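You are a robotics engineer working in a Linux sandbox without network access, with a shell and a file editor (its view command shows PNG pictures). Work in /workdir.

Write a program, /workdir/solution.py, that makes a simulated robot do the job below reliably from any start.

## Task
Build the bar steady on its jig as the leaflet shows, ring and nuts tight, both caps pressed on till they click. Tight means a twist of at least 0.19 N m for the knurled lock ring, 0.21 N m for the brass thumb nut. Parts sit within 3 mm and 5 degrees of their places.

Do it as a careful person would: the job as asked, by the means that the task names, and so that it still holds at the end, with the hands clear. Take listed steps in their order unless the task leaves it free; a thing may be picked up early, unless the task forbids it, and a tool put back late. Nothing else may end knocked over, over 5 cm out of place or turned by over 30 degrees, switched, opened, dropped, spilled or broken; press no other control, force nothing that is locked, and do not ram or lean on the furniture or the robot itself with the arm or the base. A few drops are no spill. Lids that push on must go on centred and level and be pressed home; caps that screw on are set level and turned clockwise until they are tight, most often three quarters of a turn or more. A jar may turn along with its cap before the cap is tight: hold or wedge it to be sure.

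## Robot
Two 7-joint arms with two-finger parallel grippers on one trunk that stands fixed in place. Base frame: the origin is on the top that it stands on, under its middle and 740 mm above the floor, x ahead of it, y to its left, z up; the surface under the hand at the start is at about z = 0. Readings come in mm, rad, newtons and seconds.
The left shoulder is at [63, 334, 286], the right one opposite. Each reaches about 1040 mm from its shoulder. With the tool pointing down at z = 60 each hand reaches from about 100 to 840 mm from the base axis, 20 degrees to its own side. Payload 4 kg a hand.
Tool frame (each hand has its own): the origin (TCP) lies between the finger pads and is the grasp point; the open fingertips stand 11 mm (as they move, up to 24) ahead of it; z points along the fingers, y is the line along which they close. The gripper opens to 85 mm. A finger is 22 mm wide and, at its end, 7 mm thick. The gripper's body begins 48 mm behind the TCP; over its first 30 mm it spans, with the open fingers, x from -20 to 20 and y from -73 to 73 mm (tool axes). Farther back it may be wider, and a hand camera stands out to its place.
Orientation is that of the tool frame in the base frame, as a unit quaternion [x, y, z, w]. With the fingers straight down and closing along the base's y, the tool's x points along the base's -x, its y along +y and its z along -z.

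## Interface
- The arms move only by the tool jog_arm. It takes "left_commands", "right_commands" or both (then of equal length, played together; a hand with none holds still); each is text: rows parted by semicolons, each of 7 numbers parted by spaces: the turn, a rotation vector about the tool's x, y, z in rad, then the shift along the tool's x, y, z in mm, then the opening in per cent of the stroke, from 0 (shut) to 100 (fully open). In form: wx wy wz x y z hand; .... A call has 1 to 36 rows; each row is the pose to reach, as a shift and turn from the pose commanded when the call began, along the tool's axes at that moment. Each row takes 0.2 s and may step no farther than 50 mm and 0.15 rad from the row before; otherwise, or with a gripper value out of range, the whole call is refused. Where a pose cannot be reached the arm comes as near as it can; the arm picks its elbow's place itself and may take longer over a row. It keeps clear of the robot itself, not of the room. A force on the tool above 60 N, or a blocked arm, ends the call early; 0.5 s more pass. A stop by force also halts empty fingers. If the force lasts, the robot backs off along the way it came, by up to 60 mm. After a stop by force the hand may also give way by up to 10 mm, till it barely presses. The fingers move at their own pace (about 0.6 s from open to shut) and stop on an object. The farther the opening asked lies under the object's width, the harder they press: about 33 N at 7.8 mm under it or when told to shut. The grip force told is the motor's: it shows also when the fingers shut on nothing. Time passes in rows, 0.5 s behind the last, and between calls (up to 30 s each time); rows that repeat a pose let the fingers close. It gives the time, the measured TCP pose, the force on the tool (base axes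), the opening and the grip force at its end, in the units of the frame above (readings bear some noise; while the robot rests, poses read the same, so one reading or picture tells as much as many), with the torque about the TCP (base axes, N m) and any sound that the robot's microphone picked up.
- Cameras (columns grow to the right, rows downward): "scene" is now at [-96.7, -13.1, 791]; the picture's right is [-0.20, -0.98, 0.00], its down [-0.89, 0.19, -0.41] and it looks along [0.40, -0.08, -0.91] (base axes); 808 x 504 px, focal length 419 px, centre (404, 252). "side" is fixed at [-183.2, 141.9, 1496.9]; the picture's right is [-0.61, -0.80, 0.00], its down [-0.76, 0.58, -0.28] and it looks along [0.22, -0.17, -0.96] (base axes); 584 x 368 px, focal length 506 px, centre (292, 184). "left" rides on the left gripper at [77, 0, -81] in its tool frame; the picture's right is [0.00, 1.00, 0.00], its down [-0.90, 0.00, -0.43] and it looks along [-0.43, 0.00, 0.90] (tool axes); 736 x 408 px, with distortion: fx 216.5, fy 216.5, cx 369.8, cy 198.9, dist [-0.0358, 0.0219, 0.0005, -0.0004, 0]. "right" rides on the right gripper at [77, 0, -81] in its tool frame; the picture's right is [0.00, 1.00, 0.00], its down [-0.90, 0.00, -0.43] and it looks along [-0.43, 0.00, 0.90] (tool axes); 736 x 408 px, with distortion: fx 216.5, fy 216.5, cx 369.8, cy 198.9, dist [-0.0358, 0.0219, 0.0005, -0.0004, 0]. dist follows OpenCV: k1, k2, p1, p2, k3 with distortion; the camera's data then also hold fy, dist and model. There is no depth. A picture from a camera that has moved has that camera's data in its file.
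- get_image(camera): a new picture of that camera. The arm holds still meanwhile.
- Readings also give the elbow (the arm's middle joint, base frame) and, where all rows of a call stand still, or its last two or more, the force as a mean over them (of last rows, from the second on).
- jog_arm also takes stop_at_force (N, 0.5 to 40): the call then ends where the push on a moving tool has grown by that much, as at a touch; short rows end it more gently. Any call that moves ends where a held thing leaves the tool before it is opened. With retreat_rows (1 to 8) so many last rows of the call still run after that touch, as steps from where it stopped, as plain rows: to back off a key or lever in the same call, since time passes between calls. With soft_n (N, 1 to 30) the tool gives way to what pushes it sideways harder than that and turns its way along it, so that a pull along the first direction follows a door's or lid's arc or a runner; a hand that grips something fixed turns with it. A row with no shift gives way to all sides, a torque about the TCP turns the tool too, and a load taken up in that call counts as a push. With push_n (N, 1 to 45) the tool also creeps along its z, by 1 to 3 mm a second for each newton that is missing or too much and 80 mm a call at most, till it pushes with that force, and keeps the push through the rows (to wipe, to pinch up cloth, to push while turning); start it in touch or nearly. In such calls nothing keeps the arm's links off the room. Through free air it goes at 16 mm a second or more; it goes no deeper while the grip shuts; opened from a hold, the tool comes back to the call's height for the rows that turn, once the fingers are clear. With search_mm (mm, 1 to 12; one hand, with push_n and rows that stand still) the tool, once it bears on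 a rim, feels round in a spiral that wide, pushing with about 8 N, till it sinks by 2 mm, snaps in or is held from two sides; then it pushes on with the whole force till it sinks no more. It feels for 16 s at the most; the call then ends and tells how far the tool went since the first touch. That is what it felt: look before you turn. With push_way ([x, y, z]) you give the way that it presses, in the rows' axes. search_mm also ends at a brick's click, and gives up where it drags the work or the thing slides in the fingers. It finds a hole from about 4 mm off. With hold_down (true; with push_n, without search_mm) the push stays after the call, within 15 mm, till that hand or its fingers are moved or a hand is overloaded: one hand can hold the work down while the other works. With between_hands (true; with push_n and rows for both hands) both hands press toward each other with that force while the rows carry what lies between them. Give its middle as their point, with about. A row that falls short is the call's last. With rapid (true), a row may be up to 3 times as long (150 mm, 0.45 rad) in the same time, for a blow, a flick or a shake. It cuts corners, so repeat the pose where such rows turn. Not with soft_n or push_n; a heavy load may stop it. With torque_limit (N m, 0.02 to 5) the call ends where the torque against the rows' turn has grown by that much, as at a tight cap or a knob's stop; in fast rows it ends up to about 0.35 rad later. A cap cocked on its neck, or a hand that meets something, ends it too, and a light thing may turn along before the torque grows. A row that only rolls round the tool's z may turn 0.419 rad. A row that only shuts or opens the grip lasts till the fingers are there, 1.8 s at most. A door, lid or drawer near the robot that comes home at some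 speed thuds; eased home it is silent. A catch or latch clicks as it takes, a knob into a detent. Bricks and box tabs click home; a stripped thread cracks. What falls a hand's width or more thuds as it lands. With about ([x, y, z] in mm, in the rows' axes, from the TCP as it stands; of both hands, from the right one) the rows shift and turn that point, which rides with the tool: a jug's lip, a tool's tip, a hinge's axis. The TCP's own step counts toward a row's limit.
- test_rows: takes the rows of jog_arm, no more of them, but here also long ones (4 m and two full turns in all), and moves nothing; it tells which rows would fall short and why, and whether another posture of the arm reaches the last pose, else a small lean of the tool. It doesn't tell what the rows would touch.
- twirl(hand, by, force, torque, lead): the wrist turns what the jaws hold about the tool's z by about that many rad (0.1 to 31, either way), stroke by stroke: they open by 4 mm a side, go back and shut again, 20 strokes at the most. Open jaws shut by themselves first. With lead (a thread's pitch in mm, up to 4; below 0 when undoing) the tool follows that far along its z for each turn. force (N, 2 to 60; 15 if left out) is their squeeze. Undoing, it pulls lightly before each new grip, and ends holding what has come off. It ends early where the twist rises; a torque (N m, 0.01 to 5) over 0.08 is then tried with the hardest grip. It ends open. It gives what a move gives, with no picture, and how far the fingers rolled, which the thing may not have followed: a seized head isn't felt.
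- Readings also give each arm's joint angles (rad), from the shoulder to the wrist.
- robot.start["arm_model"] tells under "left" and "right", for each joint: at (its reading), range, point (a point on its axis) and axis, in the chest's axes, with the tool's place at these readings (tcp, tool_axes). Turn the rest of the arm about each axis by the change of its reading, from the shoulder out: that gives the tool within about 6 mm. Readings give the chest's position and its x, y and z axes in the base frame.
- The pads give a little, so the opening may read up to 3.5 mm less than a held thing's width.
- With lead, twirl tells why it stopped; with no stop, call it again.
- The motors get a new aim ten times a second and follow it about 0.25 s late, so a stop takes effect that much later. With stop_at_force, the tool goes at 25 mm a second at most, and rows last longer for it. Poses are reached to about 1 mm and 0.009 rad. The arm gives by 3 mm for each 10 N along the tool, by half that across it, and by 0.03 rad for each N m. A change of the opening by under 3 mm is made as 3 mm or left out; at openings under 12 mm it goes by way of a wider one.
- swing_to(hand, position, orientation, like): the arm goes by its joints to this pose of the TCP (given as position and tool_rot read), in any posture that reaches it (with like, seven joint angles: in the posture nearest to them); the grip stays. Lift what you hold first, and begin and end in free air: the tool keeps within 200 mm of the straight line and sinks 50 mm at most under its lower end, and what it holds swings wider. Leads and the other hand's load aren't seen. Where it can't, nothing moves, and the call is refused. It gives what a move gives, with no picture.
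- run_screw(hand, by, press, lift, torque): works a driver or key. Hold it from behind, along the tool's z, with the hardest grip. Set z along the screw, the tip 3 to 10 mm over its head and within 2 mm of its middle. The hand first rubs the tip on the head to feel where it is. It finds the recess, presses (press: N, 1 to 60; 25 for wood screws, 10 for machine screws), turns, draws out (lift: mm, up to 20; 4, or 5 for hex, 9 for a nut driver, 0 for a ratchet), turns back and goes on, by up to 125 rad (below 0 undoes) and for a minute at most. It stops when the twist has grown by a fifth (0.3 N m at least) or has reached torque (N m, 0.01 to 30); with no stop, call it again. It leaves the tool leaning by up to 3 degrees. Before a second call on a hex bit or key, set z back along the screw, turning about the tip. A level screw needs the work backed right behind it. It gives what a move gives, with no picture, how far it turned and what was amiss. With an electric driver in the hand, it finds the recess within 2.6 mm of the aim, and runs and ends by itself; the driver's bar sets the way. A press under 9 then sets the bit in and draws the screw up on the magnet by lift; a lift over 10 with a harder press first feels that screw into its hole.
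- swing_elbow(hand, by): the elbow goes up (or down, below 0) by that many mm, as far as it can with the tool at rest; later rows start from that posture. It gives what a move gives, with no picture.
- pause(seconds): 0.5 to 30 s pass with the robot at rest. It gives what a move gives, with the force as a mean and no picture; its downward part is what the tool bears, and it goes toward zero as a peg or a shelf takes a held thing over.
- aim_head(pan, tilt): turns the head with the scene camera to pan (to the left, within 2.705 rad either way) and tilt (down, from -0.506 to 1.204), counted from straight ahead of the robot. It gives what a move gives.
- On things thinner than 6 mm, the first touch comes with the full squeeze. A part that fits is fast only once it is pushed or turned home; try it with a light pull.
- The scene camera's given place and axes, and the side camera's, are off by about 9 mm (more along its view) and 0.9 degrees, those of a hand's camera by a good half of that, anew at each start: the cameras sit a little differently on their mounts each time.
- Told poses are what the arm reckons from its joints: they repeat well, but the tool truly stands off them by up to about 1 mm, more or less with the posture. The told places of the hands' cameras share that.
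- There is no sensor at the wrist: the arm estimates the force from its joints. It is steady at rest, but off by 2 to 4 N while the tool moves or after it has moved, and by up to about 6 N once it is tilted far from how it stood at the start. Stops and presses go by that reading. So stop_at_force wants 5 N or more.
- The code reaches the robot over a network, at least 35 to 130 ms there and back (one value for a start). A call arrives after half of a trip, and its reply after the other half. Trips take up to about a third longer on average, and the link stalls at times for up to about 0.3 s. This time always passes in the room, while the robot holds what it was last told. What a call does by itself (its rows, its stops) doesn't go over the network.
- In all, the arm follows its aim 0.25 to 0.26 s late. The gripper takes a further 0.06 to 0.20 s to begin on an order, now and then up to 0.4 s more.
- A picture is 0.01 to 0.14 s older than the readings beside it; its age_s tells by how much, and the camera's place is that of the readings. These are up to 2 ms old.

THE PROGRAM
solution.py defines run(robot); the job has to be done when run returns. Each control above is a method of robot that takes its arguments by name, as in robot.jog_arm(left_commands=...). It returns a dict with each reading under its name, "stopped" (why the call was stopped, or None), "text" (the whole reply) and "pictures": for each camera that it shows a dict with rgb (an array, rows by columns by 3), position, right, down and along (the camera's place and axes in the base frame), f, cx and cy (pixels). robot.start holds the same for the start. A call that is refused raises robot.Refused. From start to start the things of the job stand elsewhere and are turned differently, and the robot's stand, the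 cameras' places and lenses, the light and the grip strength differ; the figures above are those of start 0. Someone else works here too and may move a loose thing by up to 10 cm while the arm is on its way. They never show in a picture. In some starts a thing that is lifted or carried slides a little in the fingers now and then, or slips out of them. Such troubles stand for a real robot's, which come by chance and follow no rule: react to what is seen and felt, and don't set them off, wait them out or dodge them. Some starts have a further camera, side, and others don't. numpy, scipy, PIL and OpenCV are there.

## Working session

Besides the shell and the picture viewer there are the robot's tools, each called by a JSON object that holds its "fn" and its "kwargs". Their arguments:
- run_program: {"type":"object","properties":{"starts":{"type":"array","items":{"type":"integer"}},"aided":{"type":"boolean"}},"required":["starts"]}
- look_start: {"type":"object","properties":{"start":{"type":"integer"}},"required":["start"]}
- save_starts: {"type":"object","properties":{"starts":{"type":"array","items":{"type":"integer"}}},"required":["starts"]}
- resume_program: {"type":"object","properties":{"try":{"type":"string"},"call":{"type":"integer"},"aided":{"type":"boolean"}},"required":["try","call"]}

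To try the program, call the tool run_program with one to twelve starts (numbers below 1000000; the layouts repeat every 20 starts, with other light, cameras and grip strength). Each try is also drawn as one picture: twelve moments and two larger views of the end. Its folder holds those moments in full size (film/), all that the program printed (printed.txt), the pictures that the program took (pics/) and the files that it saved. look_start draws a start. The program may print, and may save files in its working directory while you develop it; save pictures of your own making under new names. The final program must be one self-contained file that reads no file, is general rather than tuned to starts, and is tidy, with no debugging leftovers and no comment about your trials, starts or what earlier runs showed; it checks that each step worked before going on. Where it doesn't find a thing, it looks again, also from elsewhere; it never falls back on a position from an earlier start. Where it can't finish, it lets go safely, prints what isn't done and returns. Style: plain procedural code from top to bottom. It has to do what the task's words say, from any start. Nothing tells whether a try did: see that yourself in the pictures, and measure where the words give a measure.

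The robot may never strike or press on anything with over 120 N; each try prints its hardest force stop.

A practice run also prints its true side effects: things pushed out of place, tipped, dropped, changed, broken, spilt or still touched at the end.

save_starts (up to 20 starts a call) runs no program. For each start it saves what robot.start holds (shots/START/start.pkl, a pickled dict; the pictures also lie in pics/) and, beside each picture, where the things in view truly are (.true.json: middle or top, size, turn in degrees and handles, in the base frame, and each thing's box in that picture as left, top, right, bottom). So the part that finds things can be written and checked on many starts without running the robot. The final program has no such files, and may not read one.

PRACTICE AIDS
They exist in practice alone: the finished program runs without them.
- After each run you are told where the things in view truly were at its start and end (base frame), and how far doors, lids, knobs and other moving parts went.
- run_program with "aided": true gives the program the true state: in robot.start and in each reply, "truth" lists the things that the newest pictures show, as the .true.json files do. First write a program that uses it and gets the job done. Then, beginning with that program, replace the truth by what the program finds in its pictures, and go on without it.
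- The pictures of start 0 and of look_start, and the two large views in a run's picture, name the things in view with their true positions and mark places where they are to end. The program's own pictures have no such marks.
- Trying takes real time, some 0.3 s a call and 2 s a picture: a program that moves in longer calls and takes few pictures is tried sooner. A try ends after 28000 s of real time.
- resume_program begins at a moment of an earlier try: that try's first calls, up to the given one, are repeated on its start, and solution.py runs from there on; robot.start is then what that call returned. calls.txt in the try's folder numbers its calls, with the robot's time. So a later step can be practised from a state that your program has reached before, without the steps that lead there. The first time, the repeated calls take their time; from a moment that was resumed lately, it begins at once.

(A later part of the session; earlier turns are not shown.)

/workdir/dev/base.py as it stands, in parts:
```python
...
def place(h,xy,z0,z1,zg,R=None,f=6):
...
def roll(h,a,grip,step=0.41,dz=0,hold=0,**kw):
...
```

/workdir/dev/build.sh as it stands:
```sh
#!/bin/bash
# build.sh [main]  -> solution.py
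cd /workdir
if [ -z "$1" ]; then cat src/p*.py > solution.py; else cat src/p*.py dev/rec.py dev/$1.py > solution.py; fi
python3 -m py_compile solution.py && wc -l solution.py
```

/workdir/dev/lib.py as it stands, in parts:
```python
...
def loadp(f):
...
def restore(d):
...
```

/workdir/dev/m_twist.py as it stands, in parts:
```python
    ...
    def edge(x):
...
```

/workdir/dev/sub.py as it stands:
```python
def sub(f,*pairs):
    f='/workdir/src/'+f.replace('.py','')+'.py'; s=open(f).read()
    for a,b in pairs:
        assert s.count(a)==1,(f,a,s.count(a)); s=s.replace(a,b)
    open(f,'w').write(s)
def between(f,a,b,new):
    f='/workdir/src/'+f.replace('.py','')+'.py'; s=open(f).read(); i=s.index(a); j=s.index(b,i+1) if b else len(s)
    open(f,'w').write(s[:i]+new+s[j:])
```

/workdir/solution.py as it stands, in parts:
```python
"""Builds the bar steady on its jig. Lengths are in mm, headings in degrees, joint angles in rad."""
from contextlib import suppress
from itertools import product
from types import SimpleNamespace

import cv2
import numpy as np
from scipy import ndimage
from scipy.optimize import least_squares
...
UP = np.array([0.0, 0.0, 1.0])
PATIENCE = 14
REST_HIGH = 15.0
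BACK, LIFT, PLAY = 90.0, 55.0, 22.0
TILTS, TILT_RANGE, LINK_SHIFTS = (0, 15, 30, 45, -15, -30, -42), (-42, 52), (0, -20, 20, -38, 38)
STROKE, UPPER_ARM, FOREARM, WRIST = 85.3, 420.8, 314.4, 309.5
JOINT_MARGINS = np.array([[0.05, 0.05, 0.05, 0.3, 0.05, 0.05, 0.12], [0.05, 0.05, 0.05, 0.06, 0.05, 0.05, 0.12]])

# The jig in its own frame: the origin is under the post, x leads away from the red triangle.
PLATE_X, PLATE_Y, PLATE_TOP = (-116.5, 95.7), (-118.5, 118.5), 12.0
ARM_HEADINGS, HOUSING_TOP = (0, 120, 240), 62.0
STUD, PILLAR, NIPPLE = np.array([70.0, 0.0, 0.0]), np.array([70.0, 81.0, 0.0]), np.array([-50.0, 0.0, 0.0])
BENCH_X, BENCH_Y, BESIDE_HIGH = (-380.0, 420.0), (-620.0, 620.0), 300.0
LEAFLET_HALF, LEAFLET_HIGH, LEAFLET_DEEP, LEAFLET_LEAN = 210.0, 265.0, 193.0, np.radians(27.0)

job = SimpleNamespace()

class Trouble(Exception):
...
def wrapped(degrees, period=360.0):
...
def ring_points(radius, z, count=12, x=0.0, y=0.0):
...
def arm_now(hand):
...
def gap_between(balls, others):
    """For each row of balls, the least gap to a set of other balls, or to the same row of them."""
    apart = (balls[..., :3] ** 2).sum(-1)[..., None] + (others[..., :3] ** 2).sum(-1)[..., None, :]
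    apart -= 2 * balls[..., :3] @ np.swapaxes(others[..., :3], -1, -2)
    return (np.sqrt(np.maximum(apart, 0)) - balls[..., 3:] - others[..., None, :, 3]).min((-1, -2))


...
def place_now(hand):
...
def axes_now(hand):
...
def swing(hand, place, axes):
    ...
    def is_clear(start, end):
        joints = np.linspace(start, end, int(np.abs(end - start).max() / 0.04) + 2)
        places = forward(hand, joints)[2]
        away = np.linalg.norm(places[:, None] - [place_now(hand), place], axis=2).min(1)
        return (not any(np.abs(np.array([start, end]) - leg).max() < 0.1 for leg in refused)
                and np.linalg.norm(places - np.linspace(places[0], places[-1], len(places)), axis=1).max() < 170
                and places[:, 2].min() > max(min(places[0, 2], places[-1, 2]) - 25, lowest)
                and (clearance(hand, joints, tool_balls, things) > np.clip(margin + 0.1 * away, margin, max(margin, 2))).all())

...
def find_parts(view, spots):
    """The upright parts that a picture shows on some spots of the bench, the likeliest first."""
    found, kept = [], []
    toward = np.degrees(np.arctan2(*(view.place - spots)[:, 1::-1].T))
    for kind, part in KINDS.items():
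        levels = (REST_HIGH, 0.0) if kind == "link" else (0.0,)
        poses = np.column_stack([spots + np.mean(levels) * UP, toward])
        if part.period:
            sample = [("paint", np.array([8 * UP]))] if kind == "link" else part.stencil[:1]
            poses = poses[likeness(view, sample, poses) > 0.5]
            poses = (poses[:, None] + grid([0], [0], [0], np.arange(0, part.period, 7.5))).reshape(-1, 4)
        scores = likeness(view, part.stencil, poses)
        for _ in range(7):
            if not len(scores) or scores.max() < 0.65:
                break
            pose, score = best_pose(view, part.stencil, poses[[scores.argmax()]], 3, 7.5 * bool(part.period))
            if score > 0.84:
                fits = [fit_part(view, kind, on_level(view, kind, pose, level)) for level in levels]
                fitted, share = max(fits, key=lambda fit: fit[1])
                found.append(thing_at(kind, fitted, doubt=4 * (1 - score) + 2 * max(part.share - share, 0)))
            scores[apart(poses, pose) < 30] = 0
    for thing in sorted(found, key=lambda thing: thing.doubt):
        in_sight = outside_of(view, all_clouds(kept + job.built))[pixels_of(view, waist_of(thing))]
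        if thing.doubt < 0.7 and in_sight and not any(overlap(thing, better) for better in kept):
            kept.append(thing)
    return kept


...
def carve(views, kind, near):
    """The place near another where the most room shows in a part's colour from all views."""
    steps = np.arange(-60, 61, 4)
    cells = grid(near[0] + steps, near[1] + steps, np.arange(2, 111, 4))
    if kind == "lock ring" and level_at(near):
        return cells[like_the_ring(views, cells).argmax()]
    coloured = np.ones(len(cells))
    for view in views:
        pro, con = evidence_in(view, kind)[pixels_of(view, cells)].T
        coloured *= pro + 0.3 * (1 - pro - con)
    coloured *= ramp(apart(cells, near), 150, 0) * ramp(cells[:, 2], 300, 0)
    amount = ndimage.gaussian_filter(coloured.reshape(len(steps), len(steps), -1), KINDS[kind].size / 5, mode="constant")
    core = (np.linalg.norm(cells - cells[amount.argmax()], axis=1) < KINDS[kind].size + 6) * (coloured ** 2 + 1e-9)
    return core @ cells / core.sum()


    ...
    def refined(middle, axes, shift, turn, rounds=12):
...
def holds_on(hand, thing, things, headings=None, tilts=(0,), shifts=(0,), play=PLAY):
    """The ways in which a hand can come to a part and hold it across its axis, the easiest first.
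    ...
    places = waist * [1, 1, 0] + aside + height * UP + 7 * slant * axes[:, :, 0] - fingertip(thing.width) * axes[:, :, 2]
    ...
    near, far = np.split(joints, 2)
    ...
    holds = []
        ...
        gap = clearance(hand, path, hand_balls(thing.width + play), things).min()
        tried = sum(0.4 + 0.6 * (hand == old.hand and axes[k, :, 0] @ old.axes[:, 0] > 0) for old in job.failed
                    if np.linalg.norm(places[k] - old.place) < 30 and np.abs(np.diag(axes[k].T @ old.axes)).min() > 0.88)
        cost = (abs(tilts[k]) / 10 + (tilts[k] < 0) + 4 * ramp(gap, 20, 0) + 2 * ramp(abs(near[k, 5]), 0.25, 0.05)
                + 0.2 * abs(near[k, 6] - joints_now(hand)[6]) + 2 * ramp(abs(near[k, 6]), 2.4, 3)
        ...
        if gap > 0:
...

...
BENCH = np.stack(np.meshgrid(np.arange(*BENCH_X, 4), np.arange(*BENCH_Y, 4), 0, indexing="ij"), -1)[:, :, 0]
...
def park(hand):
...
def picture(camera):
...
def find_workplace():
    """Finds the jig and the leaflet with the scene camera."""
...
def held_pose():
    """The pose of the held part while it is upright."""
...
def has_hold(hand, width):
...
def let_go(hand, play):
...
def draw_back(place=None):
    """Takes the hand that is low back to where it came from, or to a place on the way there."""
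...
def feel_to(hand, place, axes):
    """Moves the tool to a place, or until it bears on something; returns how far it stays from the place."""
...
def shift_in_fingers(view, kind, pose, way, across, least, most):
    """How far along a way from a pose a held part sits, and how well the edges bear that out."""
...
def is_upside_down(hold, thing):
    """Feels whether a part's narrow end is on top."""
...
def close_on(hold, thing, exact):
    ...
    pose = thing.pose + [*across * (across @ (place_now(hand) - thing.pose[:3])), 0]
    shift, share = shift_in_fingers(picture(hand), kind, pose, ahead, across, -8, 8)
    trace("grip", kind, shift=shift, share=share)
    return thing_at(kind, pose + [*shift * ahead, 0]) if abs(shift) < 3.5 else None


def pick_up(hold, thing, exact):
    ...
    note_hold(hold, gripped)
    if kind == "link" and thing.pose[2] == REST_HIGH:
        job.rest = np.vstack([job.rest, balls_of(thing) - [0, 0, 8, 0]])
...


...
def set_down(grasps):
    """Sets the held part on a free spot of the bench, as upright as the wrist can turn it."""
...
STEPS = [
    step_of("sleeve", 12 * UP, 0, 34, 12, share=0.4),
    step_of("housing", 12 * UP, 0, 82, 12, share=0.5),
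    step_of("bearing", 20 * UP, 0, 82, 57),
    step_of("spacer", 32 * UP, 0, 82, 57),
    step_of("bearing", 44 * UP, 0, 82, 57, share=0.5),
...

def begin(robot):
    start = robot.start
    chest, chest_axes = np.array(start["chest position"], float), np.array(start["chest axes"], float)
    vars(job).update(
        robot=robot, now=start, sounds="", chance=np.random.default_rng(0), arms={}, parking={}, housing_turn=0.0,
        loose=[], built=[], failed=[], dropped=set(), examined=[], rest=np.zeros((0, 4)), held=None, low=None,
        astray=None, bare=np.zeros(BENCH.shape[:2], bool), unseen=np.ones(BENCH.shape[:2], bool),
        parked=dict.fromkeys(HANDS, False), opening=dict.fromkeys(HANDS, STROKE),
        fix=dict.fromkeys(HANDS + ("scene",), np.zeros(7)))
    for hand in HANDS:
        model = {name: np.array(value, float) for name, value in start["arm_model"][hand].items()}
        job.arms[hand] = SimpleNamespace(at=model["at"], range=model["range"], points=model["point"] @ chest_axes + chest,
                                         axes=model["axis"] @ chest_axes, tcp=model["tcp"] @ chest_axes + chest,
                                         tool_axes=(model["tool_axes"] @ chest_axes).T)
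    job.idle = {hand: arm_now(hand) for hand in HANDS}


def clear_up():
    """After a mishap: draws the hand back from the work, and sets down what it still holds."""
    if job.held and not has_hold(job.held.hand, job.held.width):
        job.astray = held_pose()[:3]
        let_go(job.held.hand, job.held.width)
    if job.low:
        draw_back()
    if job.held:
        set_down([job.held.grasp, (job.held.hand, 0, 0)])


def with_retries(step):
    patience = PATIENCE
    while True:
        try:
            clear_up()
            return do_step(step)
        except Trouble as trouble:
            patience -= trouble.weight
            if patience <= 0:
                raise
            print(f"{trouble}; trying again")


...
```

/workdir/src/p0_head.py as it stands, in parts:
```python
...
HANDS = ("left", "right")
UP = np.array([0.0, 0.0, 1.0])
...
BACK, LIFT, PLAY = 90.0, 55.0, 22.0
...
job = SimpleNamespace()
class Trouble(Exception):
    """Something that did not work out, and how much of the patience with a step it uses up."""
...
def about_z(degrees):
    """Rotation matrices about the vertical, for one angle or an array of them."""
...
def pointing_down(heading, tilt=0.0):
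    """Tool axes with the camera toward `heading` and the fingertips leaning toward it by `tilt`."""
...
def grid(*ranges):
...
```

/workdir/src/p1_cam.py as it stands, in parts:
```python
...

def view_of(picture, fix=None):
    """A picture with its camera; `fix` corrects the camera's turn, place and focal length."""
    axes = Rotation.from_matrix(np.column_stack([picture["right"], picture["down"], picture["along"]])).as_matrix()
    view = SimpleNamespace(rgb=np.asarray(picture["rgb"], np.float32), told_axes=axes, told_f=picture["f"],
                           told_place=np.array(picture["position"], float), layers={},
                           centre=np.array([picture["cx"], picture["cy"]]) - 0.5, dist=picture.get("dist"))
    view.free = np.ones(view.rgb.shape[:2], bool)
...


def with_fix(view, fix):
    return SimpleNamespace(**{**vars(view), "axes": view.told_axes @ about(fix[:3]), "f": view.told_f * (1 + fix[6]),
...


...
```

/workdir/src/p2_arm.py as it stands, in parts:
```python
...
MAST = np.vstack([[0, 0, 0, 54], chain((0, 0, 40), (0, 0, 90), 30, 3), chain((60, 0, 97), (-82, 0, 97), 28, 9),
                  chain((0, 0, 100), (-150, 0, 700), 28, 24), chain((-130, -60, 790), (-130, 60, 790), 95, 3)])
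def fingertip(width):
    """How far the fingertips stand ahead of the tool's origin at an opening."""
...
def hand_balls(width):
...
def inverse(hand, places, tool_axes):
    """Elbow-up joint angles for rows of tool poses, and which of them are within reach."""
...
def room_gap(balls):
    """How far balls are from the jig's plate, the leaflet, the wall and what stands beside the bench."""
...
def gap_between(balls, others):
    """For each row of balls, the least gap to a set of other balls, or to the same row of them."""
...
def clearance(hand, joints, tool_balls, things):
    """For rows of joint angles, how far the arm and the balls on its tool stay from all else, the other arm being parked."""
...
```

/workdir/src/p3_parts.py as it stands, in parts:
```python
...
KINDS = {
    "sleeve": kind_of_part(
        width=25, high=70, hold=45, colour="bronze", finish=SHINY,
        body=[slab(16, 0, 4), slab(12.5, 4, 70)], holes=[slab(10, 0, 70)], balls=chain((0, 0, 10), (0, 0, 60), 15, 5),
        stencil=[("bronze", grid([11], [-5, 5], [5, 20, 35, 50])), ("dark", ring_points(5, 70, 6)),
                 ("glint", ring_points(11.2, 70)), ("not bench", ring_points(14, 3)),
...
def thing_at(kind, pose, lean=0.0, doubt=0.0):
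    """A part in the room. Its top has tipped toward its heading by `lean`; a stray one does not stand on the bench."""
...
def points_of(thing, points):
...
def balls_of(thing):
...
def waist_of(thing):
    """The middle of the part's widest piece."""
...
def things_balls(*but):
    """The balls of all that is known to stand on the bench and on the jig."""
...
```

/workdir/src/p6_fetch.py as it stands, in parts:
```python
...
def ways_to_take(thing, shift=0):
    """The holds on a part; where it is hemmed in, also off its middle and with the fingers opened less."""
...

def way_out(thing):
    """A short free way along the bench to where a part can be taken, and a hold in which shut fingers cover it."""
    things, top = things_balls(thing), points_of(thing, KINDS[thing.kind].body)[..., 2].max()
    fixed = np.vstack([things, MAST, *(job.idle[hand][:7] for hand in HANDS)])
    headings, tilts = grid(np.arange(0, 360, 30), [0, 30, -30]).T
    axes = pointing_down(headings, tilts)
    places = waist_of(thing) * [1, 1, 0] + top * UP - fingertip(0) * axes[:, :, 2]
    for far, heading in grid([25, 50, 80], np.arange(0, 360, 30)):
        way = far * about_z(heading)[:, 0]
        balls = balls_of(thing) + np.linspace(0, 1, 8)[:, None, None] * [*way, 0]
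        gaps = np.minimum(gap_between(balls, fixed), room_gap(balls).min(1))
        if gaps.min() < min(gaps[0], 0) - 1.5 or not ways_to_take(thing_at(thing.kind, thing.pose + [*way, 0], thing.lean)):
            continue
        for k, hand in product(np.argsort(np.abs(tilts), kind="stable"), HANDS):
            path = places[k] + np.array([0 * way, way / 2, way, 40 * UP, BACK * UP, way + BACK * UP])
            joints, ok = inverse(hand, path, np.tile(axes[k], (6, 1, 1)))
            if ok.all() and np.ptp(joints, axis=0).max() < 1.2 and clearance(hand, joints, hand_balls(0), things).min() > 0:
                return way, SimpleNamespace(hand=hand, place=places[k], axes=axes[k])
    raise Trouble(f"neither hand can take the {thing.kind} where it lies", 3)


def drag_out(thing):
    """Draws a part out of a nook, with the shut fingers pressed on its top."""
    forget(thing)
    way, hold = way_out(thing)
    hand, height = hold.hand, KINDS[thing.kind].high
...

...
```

View /workdir/tmp/a.png

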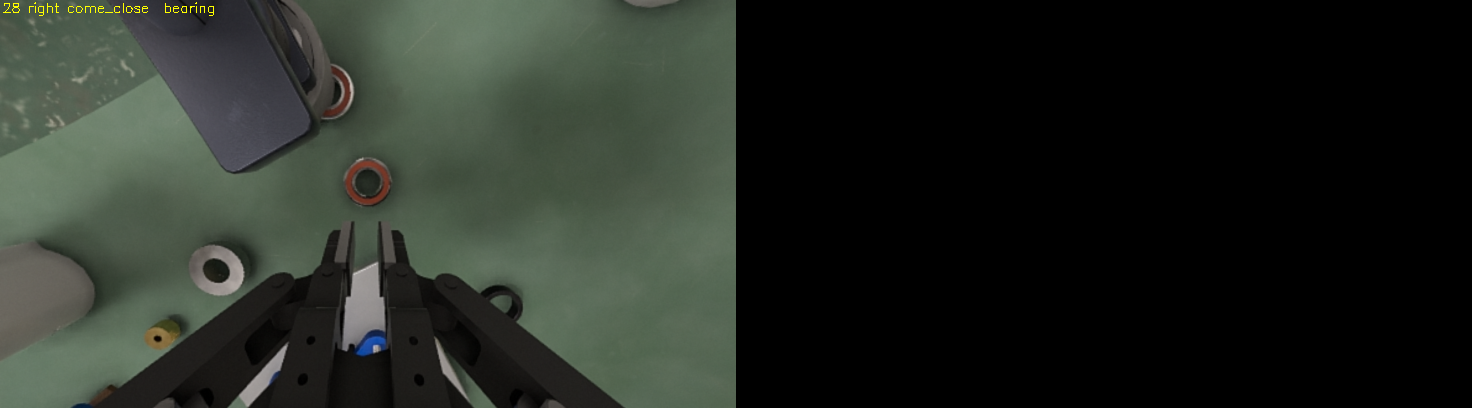

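```bash
cd /workdir; cat > tmp/q.py <<'E'
exec(open('dev/lib.py').read())
def trace(*a,**k): pass
d=loadp('runs/030_start80/p033.pkl'); restore(d); job.chance=np.random.default_rng(0)
for kind in ('bearing','spacer','lock ring','nut','red cap'):
  for R in (46,55,65,80,100):
    out=[]
    for ang in (0,30,50,90,130,180):
        th=thing_at(kind,[R*np.cos(np.radians(ang)),R*np.sin(np.radians(ang)),0,0]); job.loose=[]
        if ways_to_take(th): out.append('take'); continue
        try: way,h=way_out(th); out.append('drag')
        except Trouble: out.append('----')
    print(kind,R,out,flush=True)
E
time python3 tmp/q.py
```

```text
bearing 46 ['----', '----', '----', '----', '----', '----']
bearing 55 ['----', 'take', 'take', '----', 'take', '----']
bearing 65 ['take', 'take', 'take', 'take', 'take', '----']
bearing 80 ['take', 'take', 'take', 'take', 'take', '----']
bearing 100 ['take', 'take', 'take', 'take', 'take', 'take']
spacer 46 ['----', '----', '----', '----', '----', '----']
spacer 55 ['----', 'take', 'take', '----', 'take', '----']
spacer 65 ['take', 'take', 'take', 'take', 'take', '----']
spacer 80 ['take', 'take', 'take', 'take', 'take', '----']
spacer 100 ['take', 'take', 'take', 'take', 'take', 'take']
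lock ring 46 ['----', 'take', '----', '----', '----', '----']
lock ring 55 ['----', 'take', 'take', '----', 'take', '----']
lock ring 65 ['take', 'take', 'take', 'take', 'take', '----']
lock ring 80 ['take', 'take', 'take', 'take', 'take', 'take']
lock ring 100 ['take', 'take', 'take', 'take', 'take', 'take']
nut 46 ['----', '----', '----', '----', '----', '----']
nut 55 ['----', '----', '----', '----', '----', '----']
nut 65 ['take', 'take', 'take', 'take', 'take', '----']
nut 80 ['take', 'take', 'take', 'take', 'take', 'take']
nut 100 ['take', 'take', 'take', 'take', 'take', 'take']
red cap 46 ['----', '----', '----', '----', '----', '----']
red cap 55 ['----', '----', '----', '----', '----', '----']
red cap 65 ['take', 'take', 'take', '----', 'take', '----']
red cap 80 ['take', 'take', 'take', 'take', 'take', 'take']
red cap 100 ['take', 'take', 'take', 'take', 'take', 'take']
real	9m21.998s
user	9m20.935s
sys	0m0.100s
```

```bash
cd /workdir; cat > tmp/ed.py <<'E'
import sys; sys.path.insert(0,'dev')
from sub import *
between('p6_fetch','def way_out(thing):','def drag_out(thing):','''def way_out(thing):
    """A short free way along the bench to where a part can be taken, and a hold in which the shut fingers cover its
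    middle or its leading edge."""
    things, top = things_balls(thing), points_of(thing, KINDS[thing.kind].body)[..., 2].max()
    fixed = np.vstack([things, MAST, *(job.idle[hand][:7] for hand in HANDS)])
    leads, tilts, headings = grid([0, 0.5 * thing.width], [0, 30, -30], np.arange(0, 360, 30)).T
    axes = pointing_down(headings, tilts)
    for far, heading in grid([25, 50, 80], np.arange(0, 360, 30)):
        ahead = about_z(heading)[:, 0]
        balls = balls_of(thing) + np.linspace(0, far, 8)[:, None, None] * [*ahead, 0]
        gaps = np.minimum(gap_between(balls, fixed), room_gap(balls).min(1))
        if gaps.min() < min(gaps[0], 0) - 1.5:
            continue
        places = waist_of(thing) * [1, 1, 0] + leads[:, None] * ahead + top * UP - fingertip(0) * axes[:, :, 2]
        path = grid([0, far / 2, far], [0, 40, BACK]) @ [ahead, UP]
        for hand in HANDS:
            joints, ok = inverse(hand, (places[:, None] + path).reshape(-1, 3), np.repeat(axes, len(path), 0))
            ok &= clearance(hand, joints, hand_balls(0), things) > 0
            ok = ok.reshape(len(places), -1).all(1) & (np.ptp(joints.reshape(len(places), -1, 7), axis=1).max(1) < 1.2)
            if ok.any() and ways_to_take(thing_at(thing.kind, thing.pose + [*far * ahead, 0], thing.lean)):
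                return far * ahead, SimpleNamespace(hand=hand, place=places[ok.argmax()], axes=axes[ok.argmax()])
    raise Trouble(f"neither hand can take the {thing.kind} where it lies", 3)


''')
E
python3 tmp/ed.py; cat > tmp/q.py <<'E'
exec(open('dev/lib.py').read())
def trace(*a,**k): pass
d=loadp('runs/030_start80/p033.pkl'); restore(d); job.chance=np.random.default_rng(0)
for kind,R in (('bearing',46),('bearing',40),('nut',55)):
    out=[]
    for ang in (0,50,90,130):
        th=thing_at(kind,[R*np.cos(np.radians(ang)),R*np.sin(np.radians(ang)),0,0]); job.loose=[]; t=time.time()
        if ways_to_take(th): out.append('take'); continue
        try: way,h=way_out(th); out.append('drag %s %s %s %.0fs'%(way[:2].round(),h.place.round(),h.axes[:,2].round(1),time.time()-t))
        except Trouble: out.append('---- %.0fs'%(time.time()-t))
    print(kind,R,out,flush=True)
E
time python3 tmp/q.py
```

```text
bearing 46 ['---- 3s', 'drag [22. 12.] [56. 57. 33.] [-0.3 -0.4 -0.9] 1s', 'drag [13. 22.] [22. 72. 33.] [-0.4 -0.2 -0.9] 1s', 'drag [-12.  22.] [-41.  68.  33.] [-0.  -0.5 -0.9] 1s']
bearing 40 ['---- 3s', '---- 3s', '---- 3s', '---- 3s']
nut 55 ['---- 3s', 'drag [25.  0.] [55. 53. 37.] [-0.3 -0.4 -0.9] 1s', 'drag [13. 22.] [17. 73. 37.] [-0.4 -0.2 -0.9] 1s', 'drag [ 0. 25.] [-35.  68.  37.] [-0.  -0.5 -0.9] 1s']
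real	0m23.798s
user	0m23.013s
sys	0m0.917s
```

```bash
cd /workdir; awk 'length>120{print FILENAME":"FNR": "$0}' src/*.py; grep -n "trace(" src/*.py; python3 -m pyflakes --version; python3 --version
```

```text
src/p1_cam.py:241:     inside = np.vstack([grid([-105, 85], [-70, -25, 25, 55], [PLATE_TOP]), grid([-70, -30, 20, 50], [-107, 107], [PLATE_TOP])])
src/p2_arm.py:57:         miss = np.hstack([(places - place) / 300, Rotation.from_matrix(tool_axes @ np.swapaxes(turn, 1, 2)).as_rotvec()])
src/p2_arm.py:89:     over = [z * np.sin(LEAFLET_LEAN) - x * np.cos(LEAFLET_LEAN), x - LEAFLET_DEEP, np.abs(y) - LEAFLET_HALF, z - LEAFLET_HIGH]
src/p2_arm.py:102:     """For rows of joint angles, how far the arm and the balls on its tool stay from all else, the other arm being parked."""
src/p2_arm.py:244:                 and (clearance(hand, joints, tool_balls, things) > np.clip(margin + 0.1 * away, margin, max(margin, 2))).all())
src/p3_parts.py:231:     lines = [np.stack([drawn != np.roll(drawn, -1, axis) for axis in (1, 2)], 1).reshape(len(drawn), -1).astype(np.float32)
src/p3_parts.py:243:         varied = np.repeat(values[best], 5, 0) + job.chance.normal(0, 0.5, (40, len(spread))) * spread * 0.02 ** (k / rounds)
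src/p3_parts.py:305:     stencil = [("edge", ring_points(13.4, 9, 16)), ("smooth", ring_points(18.3, 9, 16)), ("edge", ring_points(27.9, 7, 24))]
src/p3_parts.py:320:     amount = ndimage.gaussian_filter(coloured.reshape(len(steps), len(steps), -1), KINDS[kind].size / 5, mode="constant")
src/p3_parts.py:352:     _, middle, axes = max((refined(middle, axes, 0.6 * reach, 0.3) for _, middle, axes in rough[:6]), key=lambda fit: fit[0])
src/p3_parts.py:400:     places = waist * [1, 1, 0] + aside + height * UP + 7 * slant * axes[:, :, 0] - fingertip(thing.width) * axes[:, :, 2]
src/p3_parts.py:409:                     if np.linalg.norm(places[k] - old.place) < 30 and np.abs(np.diag(axes[k].T @ old.axes)).min() > 0.88)
src/p5_look.py:214:     in_sight = np.array([(np.abs((spots - place) @ turn[:, :2] - [30, 0]) < [130, 230]).all(1) for _, place, turn in poses])
src/p6_fetch.py:140:     if kind in job.dropped and part.boss and not (hold.tilt or hold.shift or thing.lean) and is_upside_down(hold, thing):
src/p6_fetch.py:163:     for shifts, play in ((np.unique([0, shift]), PLAY), (LINK_SHIFTS if thing.kind == "link" else (0, -6, 6), PLAY / 2)):
src/p6_fetch.py:164:         holds = [hold for hand in HANDS for hold in holds_on(hand, thing, things_balls(thing), None, TILTS, shifts, play)]
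src/p7_fit.py:17:     *[step_of("link", about_z(turn) @ (STUD + PILLAR) / 2 + 22 * UP, turn + 90, 36, 22, share=0.7) for turn in ARM_HEADINGS],
src/p7_fit.py:53:         last = next((then for then in holds if then.hand == hold.hand and abs(wrapped(last.heading - 15 - then.heading)) < 1
src/p7_fit.py:78:     """The tool's place and axes, much as in a hold, that bring the held part over its seat with its foot at a height."""
src/p8_run.py:14:         job.arms[hand] = SimpleNamespace(at=model["at"], range=model["range"], points=model["point"] @ chest_axes + chest,
src/p5_look.py:161:    trace("examine", kind, near=place, pose=thing.pose if thing else 0, lean=thing.lean if thing else 0, merit=merit)
src/p6_fetch.py:108:    trace("top", thing.kind, width=width)
src/p6_fetch.py:126:    trace("grip", kind, shift=shift, share=share)
src/p7_fit.py:73:    trace("measure", job.held.kind, slide=slide, share=share, jig=jig - job.jig)
src/p7_fit.py:94:        trace("touch", kind, miss=held_pose()[:3] - seat[:3], sounds=job.sounds)
src/p7_fit.py:171:        trace("twist", step.kind, twist=np.mean(twists[-parts:]), grip=grip)
src/p7_fit.py:188:    trace("tamp", step.kind, miss=place_now(hand)[2] - rim[2])
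src/p7_fit.py:208:    trace("check", step.kind, miss=pose - wanted, share=share)
Python 3.13.15
python3.13: No module named pyflakes
```

```bash
cd /workdir; cat > tmp/ed.py <<'E'
import sys; sys.path.insert(0,'dev')
from sub import *
between('p0_head','"""Builds','from contextlib','''"""Builds the bar steady on its jig.

The cameras are first measured against the jig. Then, in the leaflet's order, each part is found, picked up, put on by
feel, screwed tight or pressed home where it has to be, and checked. A part that was lost is looked for and taken again.

Lengths are in mm, headings and tilts in degrees, joint angles in rad. A pose is x, y, z and a heading.
"""
''')
between('p0_head','PATIENCE = 14','# The jig in its own','''PATIENCE = 14

# How the hands come to a part: from how far back, how high they lift it, and how much wider than it they open.
BACK, LIFT, PLAY = 90.0, 55.0, 22.0
TILTS, TILT_RANGE, LINK_SHIFTS = (0, 15, 30, 45, -15, -30, -42), (-42, 52), (0, -20, 20, -38, 38)

# The arms: the gripper's stroke, the links' lengths, and how far the joints keep from their lower and upper limits.
STROKE, UPPER_ARM, FOREARM, WRIST = 85.3, 420.8, 314.4, 309.5
JOINT_MARGINS = np.array([[0.05, 0.05, 0.05, 0.3, 0.05, 0.05, 0.12], [0.05, 0.05, 0.05, 0.06, 0.05, 0.05, 0.12]])

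''')
sub('p0_head',
('# The jig in its own frame: the origin is under the post, x leads away from the red triangle.','# The workplace in the jig\'s frame: the origin is under the post, x leads away from the red triangle.'),
('ARM_HEADINGS, HOUSING_TOP = (0, 120, 240), 62.0','ARM_HEADINGS, HOUSING_TOP, LINK_REST_TOP = (0, 120, 240), 62.0, 15.0'),
('job = SimpleNamespace()','# All that is known of the robot and the bench while the job goes on; see begin().\njob = SimpleNamespace()'))
sub('p1_cam',('''    inside = np.vstack([grid([-105, 85], [-70, -25, 25, 55], [PLATE_TOP]), grid([-70, -30, 20, 50], [-107, 107], [PLATE_TOP])])
''','''    inside = np.vstack([grid([-105, 85], [-70, -25, 25, 55], [PLATE_TOP]),
                        grid([-70, -30, 20, 50], [-107, 107], [PLATE_TOP])])
'''))
sub('p2_arm',
('''        miss = np.hstack([(places - place) / 300, Rotation.from_matrix(tool_axes @ np.swapaxes(turn, 1, 2)).as_rotvec()])
''','''        turn_left = Rotation.from_matrix(tool_axes @ np.swapaxes(turn, 1, 2)).as_rotvec()
        miss = np.hstack([(places - place) / 300, turn_left])
'''),
('''    over = [z * np.sin(LEAFLET_LEAN) - x * np.cos(LEAFLET_LEAN), x - LEAFLET_DEEP, np.abs(y) - LEAFLET_HALF, z - LEAFLET_HIGH]
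''','''    over = [z * np.sin(LEAFLET_LEAN) - x * np.cos(LEAFLET_LEAN), x - LEAFLET_DEEP, np.abs(y) - LEAFLET_HALF,
            z - LEAFLET_HIGH]
'''),
('how far the arm and the balls on its tool stay from all else, the other arm being parked.','how far the arm and the balls on its tool stay from all else; the other is parked.'),
('''        return (not any(np.abs(np.array([start, end]) - leg).max() < 0.1 for leg in refused)
''','''        needed = np.clip(margin + 0.1 * away, margin, max(margin, 2))
        return (not any(np.abs(np.array([start, end]) - leg).max() < 0.1 for leg in refused)
'''),
('> np.clip(margin + 0.1 * away, margin, max(margin, 2))).all())','> needed).all())'))
sub('p3_parts',
('''    lines = [np.stack([drawn != np.roll(drawn, -1, axis) for axis in (1, 2)], 1).reshape(len(drawn), -1).astype(np.float32)
             for drawn in drawings]
''','''    lines = [np.stack([drawn != np.roll(drawn, -1, axis) for axis in (1, 2)], 1) for drawn in drawings]
    lines = [line.reshape(len(line), -1).astype(np.float32) for line in lines]
'''),
('''        varied = np.repeat(values[best], 5, 0) + job.chance.normal(0, 0.5, (40, len(spread))) * spread * 0.02 ** (k / rounds)
''','''        scatter = job.chance.normal(0, 0.5, (40, len(spread))) * spread * 0.02 ** (k / rounds)
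        varied = np.repeat(values[best], 5, 0) + scatter
'''),
('''("smooth", ring_points(18.3, 9, 16)), ("edge", ring_points(27.9, 7, 24))]''','''("smooth", ring_points(18.3, 9, 16)),
               ("edge", ring_points(27.9, 7, 24))]'''),
('''    amount = ndimage.gaussian_filter(coloured.reshape(len(steps), len(steps), -1), KINDS[kind].size / 5, mode="constant")
    core = (np.linalg.norm(cells - cells[amount.argmax()], axis=1) < KINDS[kind].size + 6) * (coloured ** 2 + 1e-9)
''','''    amount = ndimage.gaussian_filter(coloured.reshape(len(steps), len(steps), -1), size / 5, mode="constant")
    core = (np.linalg.norm(cells - cells[amount.argmax()], axis=1) < size + 6) * (coloured ** 2 + 1e-9)
'''),
('    steps = np.arange(-60, 61, 4)\n','    steps, size = np.arange(-60, 61, 4), KINDS[kind].size\n'),
('''    _, middle, axes = max((refined(middle, axes, 0.6 * reach, 0.3) for _, middle, axes in rough[:6]), key=lambda fit: fit[0])
''','''    _, middle, axes = max((refined(*fit[1:], 0.6 * reach, 0.3) for fit in rough[:6]), key=lambda fit: fit[0])
'''),
('''    places = waist * [1, 1, 0] + aside + height * UP + 7 * slant * axes[:, :, 0] - fingertip(thing.width) * axes[:, :, 2]
''','''    tips = waist * [1, 1, 0] + aside + height * UP + 7 * slant * axes[:, :, 0]
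    places = tips - fingertip(thing.width) * axes[:, :, 2]
'''),
('''        tried = sum(0.4 + 0.6 * (hand == old.hand and axes[k, :, 0] @ old.axes[:, 0] > 0) for old in job.failed
                    if np.linalg.norm(places[k] - old.place) < 30 and np.abs(np.diag(axes[k].T @ old.axes)).min() > 0.88)
''','''        alike = [old for old in job.failed if np.linalg.norm(places[k] - old.place) < 30
                 and np.abs(np.diag(axes[k].T @ old.axes)).min() > 0.88]
        tried = sum(0.4 + 0.6 * (hand == old.hand and axes[k, :, 0] @ old.axes[:, 0] > 0) for old in alike)
'''),
('(REST_HIGH, 0.0)','(LINK_REST_TOP, 0.0)'))
sub('p5_look',
('''    in_sight = np.array([(np.abs((spots - place) @ turn[:, :2] - [30, 0]) < [130, 230]).all(1) for _, place, turn in poses])
''','''    in_sight = np.all([np.abs((spots - place) @ turn[:, :2] - [30, 0]) < [130, 230] for _, place, turn in poses], 2)
'''))
sub('p6_fetch',
('''    if kind in job.dropped and part.boss and not (hold.tilt or hold.shift or thing.lean) and is_upside_down(hold, thing):
''','''    may_be_flipped = kind in job.dropped and part.boss and not thing.lean
    if may_be_flipped and not (hold.tilt or hold.shift) and is_upside_down(hold, thing):
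'''),
('''    for shifts, play in ((np.unique([0, shift]), PLAY), (LINK_SHIFTS if thing.kind == "link" else (0, -6, 6), PLAY / 2)):
        holds = [hold for hand in HANDS for hold in holds_on(hand, thing, things_balls(thing), None, TILTS, shifts, play)]
''','''    things, off_middle = things_balls(thing), LINK_SHIFTS if thing.kind == "link" else (0, -6, 6)
    for shifts, play in ((np.unique([0, shift]), PLAY), (off_middle, PLAY / 2)):
        holds = [hold for hand in HANDS for hold in holds_on(hand, thing, things, None, TILTS, shifts, play)]
'''),
('== REST_HIGH','== LINK_REST_TOP'),
('''    shift, share = shift_in_fingers(picture(hand), kind, pose, ahead, across, -8, 8)
    trace("grip", kind, shift=shift, share=share)
''','''    shift, _ = shift_in_fingers(picture(hand), kind, pose, ahead, across, -8, 8)
    trace("grip", kind, shift=shift)
'''))
sub('p7_fit',
('''36, 22, share=0.7) for turn in ARM_HEADINGS],''','''36, 22, share=0.7)
      for turn in ARM_HEADINGS],'''),
('''        last = next((then for then in holds if then.hand == hold.hand and abs(wrapped(last.heading - 15 - then.heading)) < 1
''','''        last = next((then for then in holds
                     if then.hand == hold.hand and abs(wrapped(last.heading - 15 - then.heading)) < 1
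'''),
("The tool's place and axes, much as in a hold, that bring the held part over its seat with its foot at a height.","The tool's place and axes, much as in a hold, that bring the held part's foot to a height over its seat."))
between('p8_run','def begin(robot):',None,'''def begin(robot):
    """Sets up what is known at the start."""
    start = robot.start
    chest, chest_axes = np.array(start["chest position"], float), np.array(start["chest axes"], float)
    vars(job).update(
        robot=robot, now=start, sounds="", chance=np.random.default_rng(0), jig=None, housing_turn=0.0,
        arms={}, parking={}, parked=dict.fromkeys(HANDS, False), opening=dict.fromkeys(HANDS, STROKE),
        fix=dict.fromkeys(HANDS + ("scene",), np.zeros(7)),
        bare=np.zeros(BENCH.shape[:2], bool), unseen=np.ones(BENCH.shape[:2], bool),
        loose=[], built=[], rest=np.zeros((0, 4)), failed=[], dropped=set(), examined=[],
        held=None, low=None, astray=None)
    for hand in HANDS:
        model = {name: np.array(value, float) for name, value in start["arm_model"][hand].items()}
        job.arms[hand] = SimpleNamespace(
            at=model["at"], range=model["range"], points=model["point"] @ chest_axes + chest,
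            axes=model["axis"] @ chest_axes, tcp=model["tcp"] @ chest_axes + chest,
            tool_axes=(model["tool_axes"] @ chest_axes).T)
    job.idle = {hand: arm_now(hand) for hand in HANDS}


def clear_up():
    """After a mishap: draws the hand back from the work, and sets down what it still holds."""
    if job.held and not has_hold(job.held.hand, job.held.width):
        job.astray = held_pose()[:3]
        let_go(job.held.hand, job.held.width)
    if job.low:
        draw_back()
    if job.held:
        set_down([job.held.grasp, (job.held.hand, 0, 0)])


def with_retries(action, *arguments):
    """Does something anew after each mishap, till it works or the patience with it is used up."""
    patience = PATIENCE
    while True:
        try:
            clear_up()
            return action(*arguments)
        except Exception as trouble:
            patience -= trouble.weight if isinstance(trouble, Trouble) else 4
            if patience <= 0:
                raise
            print(f"{trouble}; trying again")


def stand_clear():
    """Sets down what is still held, if need be right under the hand, and takes both arms out of the way."""
    with suppress(Trouble, job.robot.Refused):
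        clear_up()
    if job.held:
        hand = job.held.hand
        job.low = hand, place_now(hand)
        feel_to(hand, place_now(hand) * [1, 1, 0], axes_now(hand))
        let_go(hand, PLAY)
        draw_back()
    for hand in HANDS:
        with suppress(Trouble, job.robot.Refused):
            park(hand)


def run(robot):
    begin(robot)
    try:
        find_workplace()
        with_retries(calibrate)
        for step in STEPS:
            with_retries(do_step, step)
        print("The bar steady is built.")
    except Exception as trouble:
        print(f"Stopped: {trouble}. Not done:", ", ".join(step.kind for step in STEPS[len(job.built):]))
    if job.jig is not None:
        stand_clear()
''')
E
python3 tmp/ed.py; cat > dev/build.sh <<'E'
#!/bin/bash
# build.sh [main]  -> solution.py  (no argument: the final file, without the trace lines)
cd /workdir
if [ -z "$1" ]; then cat src/p*.py | grep -v '^ *trace(' > solution.py; else cat src/p*.py dev/rec.py dev/$1.py > solution.py; fi
python3 -m py_compile solution.py && wc -l solution.py
E
dev/build.sh; awk 'length>120{print FILENAME":"FNR": "$0}' solution.py; grep -n "REST_HIGH\|trace" solution.py
cat > dev/lint.py <<'E'
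import ast,builtins,sys,re
src=open('solution.py').read(); tree=ast.parse(src)
top=set()
for n in tree.body:
    for m in ([n] if isinstance(n,(ast.FunctionDef,ast.ClassDef)) else ast.walk(n)):
        if isinstance(m,(ast.FunctionDef,ast.ClassDef)): top.add(m.name)
        elif isinstance(m,ast.Name) and isinstance(m.ctx,ast.Store): top.add(m.id)
        elif isinstance(m,ast.alias): top.add(m.asname or m.name)
loads={m.id for m in ast.walk(tree) if isinstance(m,ast.Name) and isinstance(m.ctx,ast.Load)}
print('unused top:',top-loads)
for f in tree.body:
    if isinstance(f,ast.FunctionDef):
        st={m.id for m in ast.walk(f) if isinstance(m,ast.Name) and isinstance(m.ctx,ast.Store)}|{m.arg for m in ast.walk(f) if isinstance(m,ast.arg)}|{m.name for m in ast.walk(f) if isinstance(m,(ast.FunctionDef,ast.ExceptHandler)) and m is not f and m.name}
        ld={m.id for m in ast.walk(f) if isinstance(m,ast.Name) and isinstance(m.ctx,ast.Load)}
        if st-ld-{'_'}: print(f.name,'unused',st-ld-{'_'})
        if ld-st-top-set(dir(builtins)): print(f.name,'UNDEFINED',ld-st-top-set(dir(builtins)))
        if st&top-{'_'}: print(f.name,'shadows',st&top-{'_'})
layers=set(re.findall(r'layers\["([a-z ]+)"\]',src))
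print({l:src.count('"%s"'%l) for l in layers if src.count('"%s"'%l)<2})
E
python3 dev/lint.py
```

```text
2006 solution.py
unused top: {'run'}
ring_points shadows {'x'}
view_of shadows {'picture'}
project shadows {'x'}
arc shadows {'x'}
find_edges shadows {'turn'}
fit_outline shadows {'turn'}
sharpest shadows {'turn'}
jig_outline shadows {'x'}
fit_camera shadows {'turn'}
forward shadows {'turn', 'arm'}
inverse shadows {'turn', 'arm'}
room_gap shadows {'x'}
gap_between shadows {'apart'}
rows_to shadows {'turn'}
fit_part shadows {'turn', 'x'}
level_at shadows {'x'}
fit_anyhow shadows {'turn'}
righting shadows {'turn'}
look_for shadows {'turn'}
note_hold shadows {'turn'}
shift_in_fingers shadows {'turn'}
come_close shadows {'turn'}
tool_for shadows {'turn'}
put_on shadows {'turn'}
check shadows {'turn'}
{}
```

```bash
cd /workdir; python3 - <<'E'
import sys; sys.path.insert(0,'dev')
from sub import *
s=open('src/p1_cam.py').read()
i=s.index('def view_of('); j=s.index('def with_fix')
b=s[i:j].replace('view_of(picture,','view_of(shot,').replace('picture["','shot["').replace('picture.get','shot.get')
open('src/p1_cam.py','w').write(s[:i]+b+s[j:])
sub('p2_arm',('    apart = (balls','    squares = (balls'),('    apart -= 2','    squares -= 2'),('np.maximum(apart, 0)','np.maximum(squares, 0)'))
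E
sed -n 1,16p src/p1_cam.py; dev/build.sh; python3 dev/lint.py | grep -v shadows; cp solution.py tmp/final_v1.py
```

```text
# ---------------------------------------------------------------- pictures

def view_of(shot, fix=None):
    """A picture with its camera; `fix` corrects the camera's turn, place and focal length."""
    axes = Rotation.from_matrix(np.column_stack([shot["right"], shot["down"], shot["along"]])).as_matrix()
    view = SimpleNamespace(rgb=np.asarray(shot["rgb"], np.float32), told_axes=axes, told_f=shot["f"],
                           told_place=np.array(shot["position"], float), layers={},
                           centre=np.array([shot["cx"], shot["cy"]]) - 0.5, dist=shot.get("dist"))
    view.free = np.ones(view.rgb.shape[:2], bool)
    view.free[:2] = view.free[-2:] = view.free[:, :2] = view.free[:, -2:] = False
    return with_fix(view, np.zeros(7) if fix is None else fix)


def with_fix(view, fix):
    return SimpleNamespace(**{**vars(view), "axes": view.told_axes @ about(fix[:3]), "f": view.told_f * (1 + fix[6]),
                              "place": view.told_place + view.told_axes @ fix[3:6]})
2006 solution.py
unused top: {'run'}
{}
```

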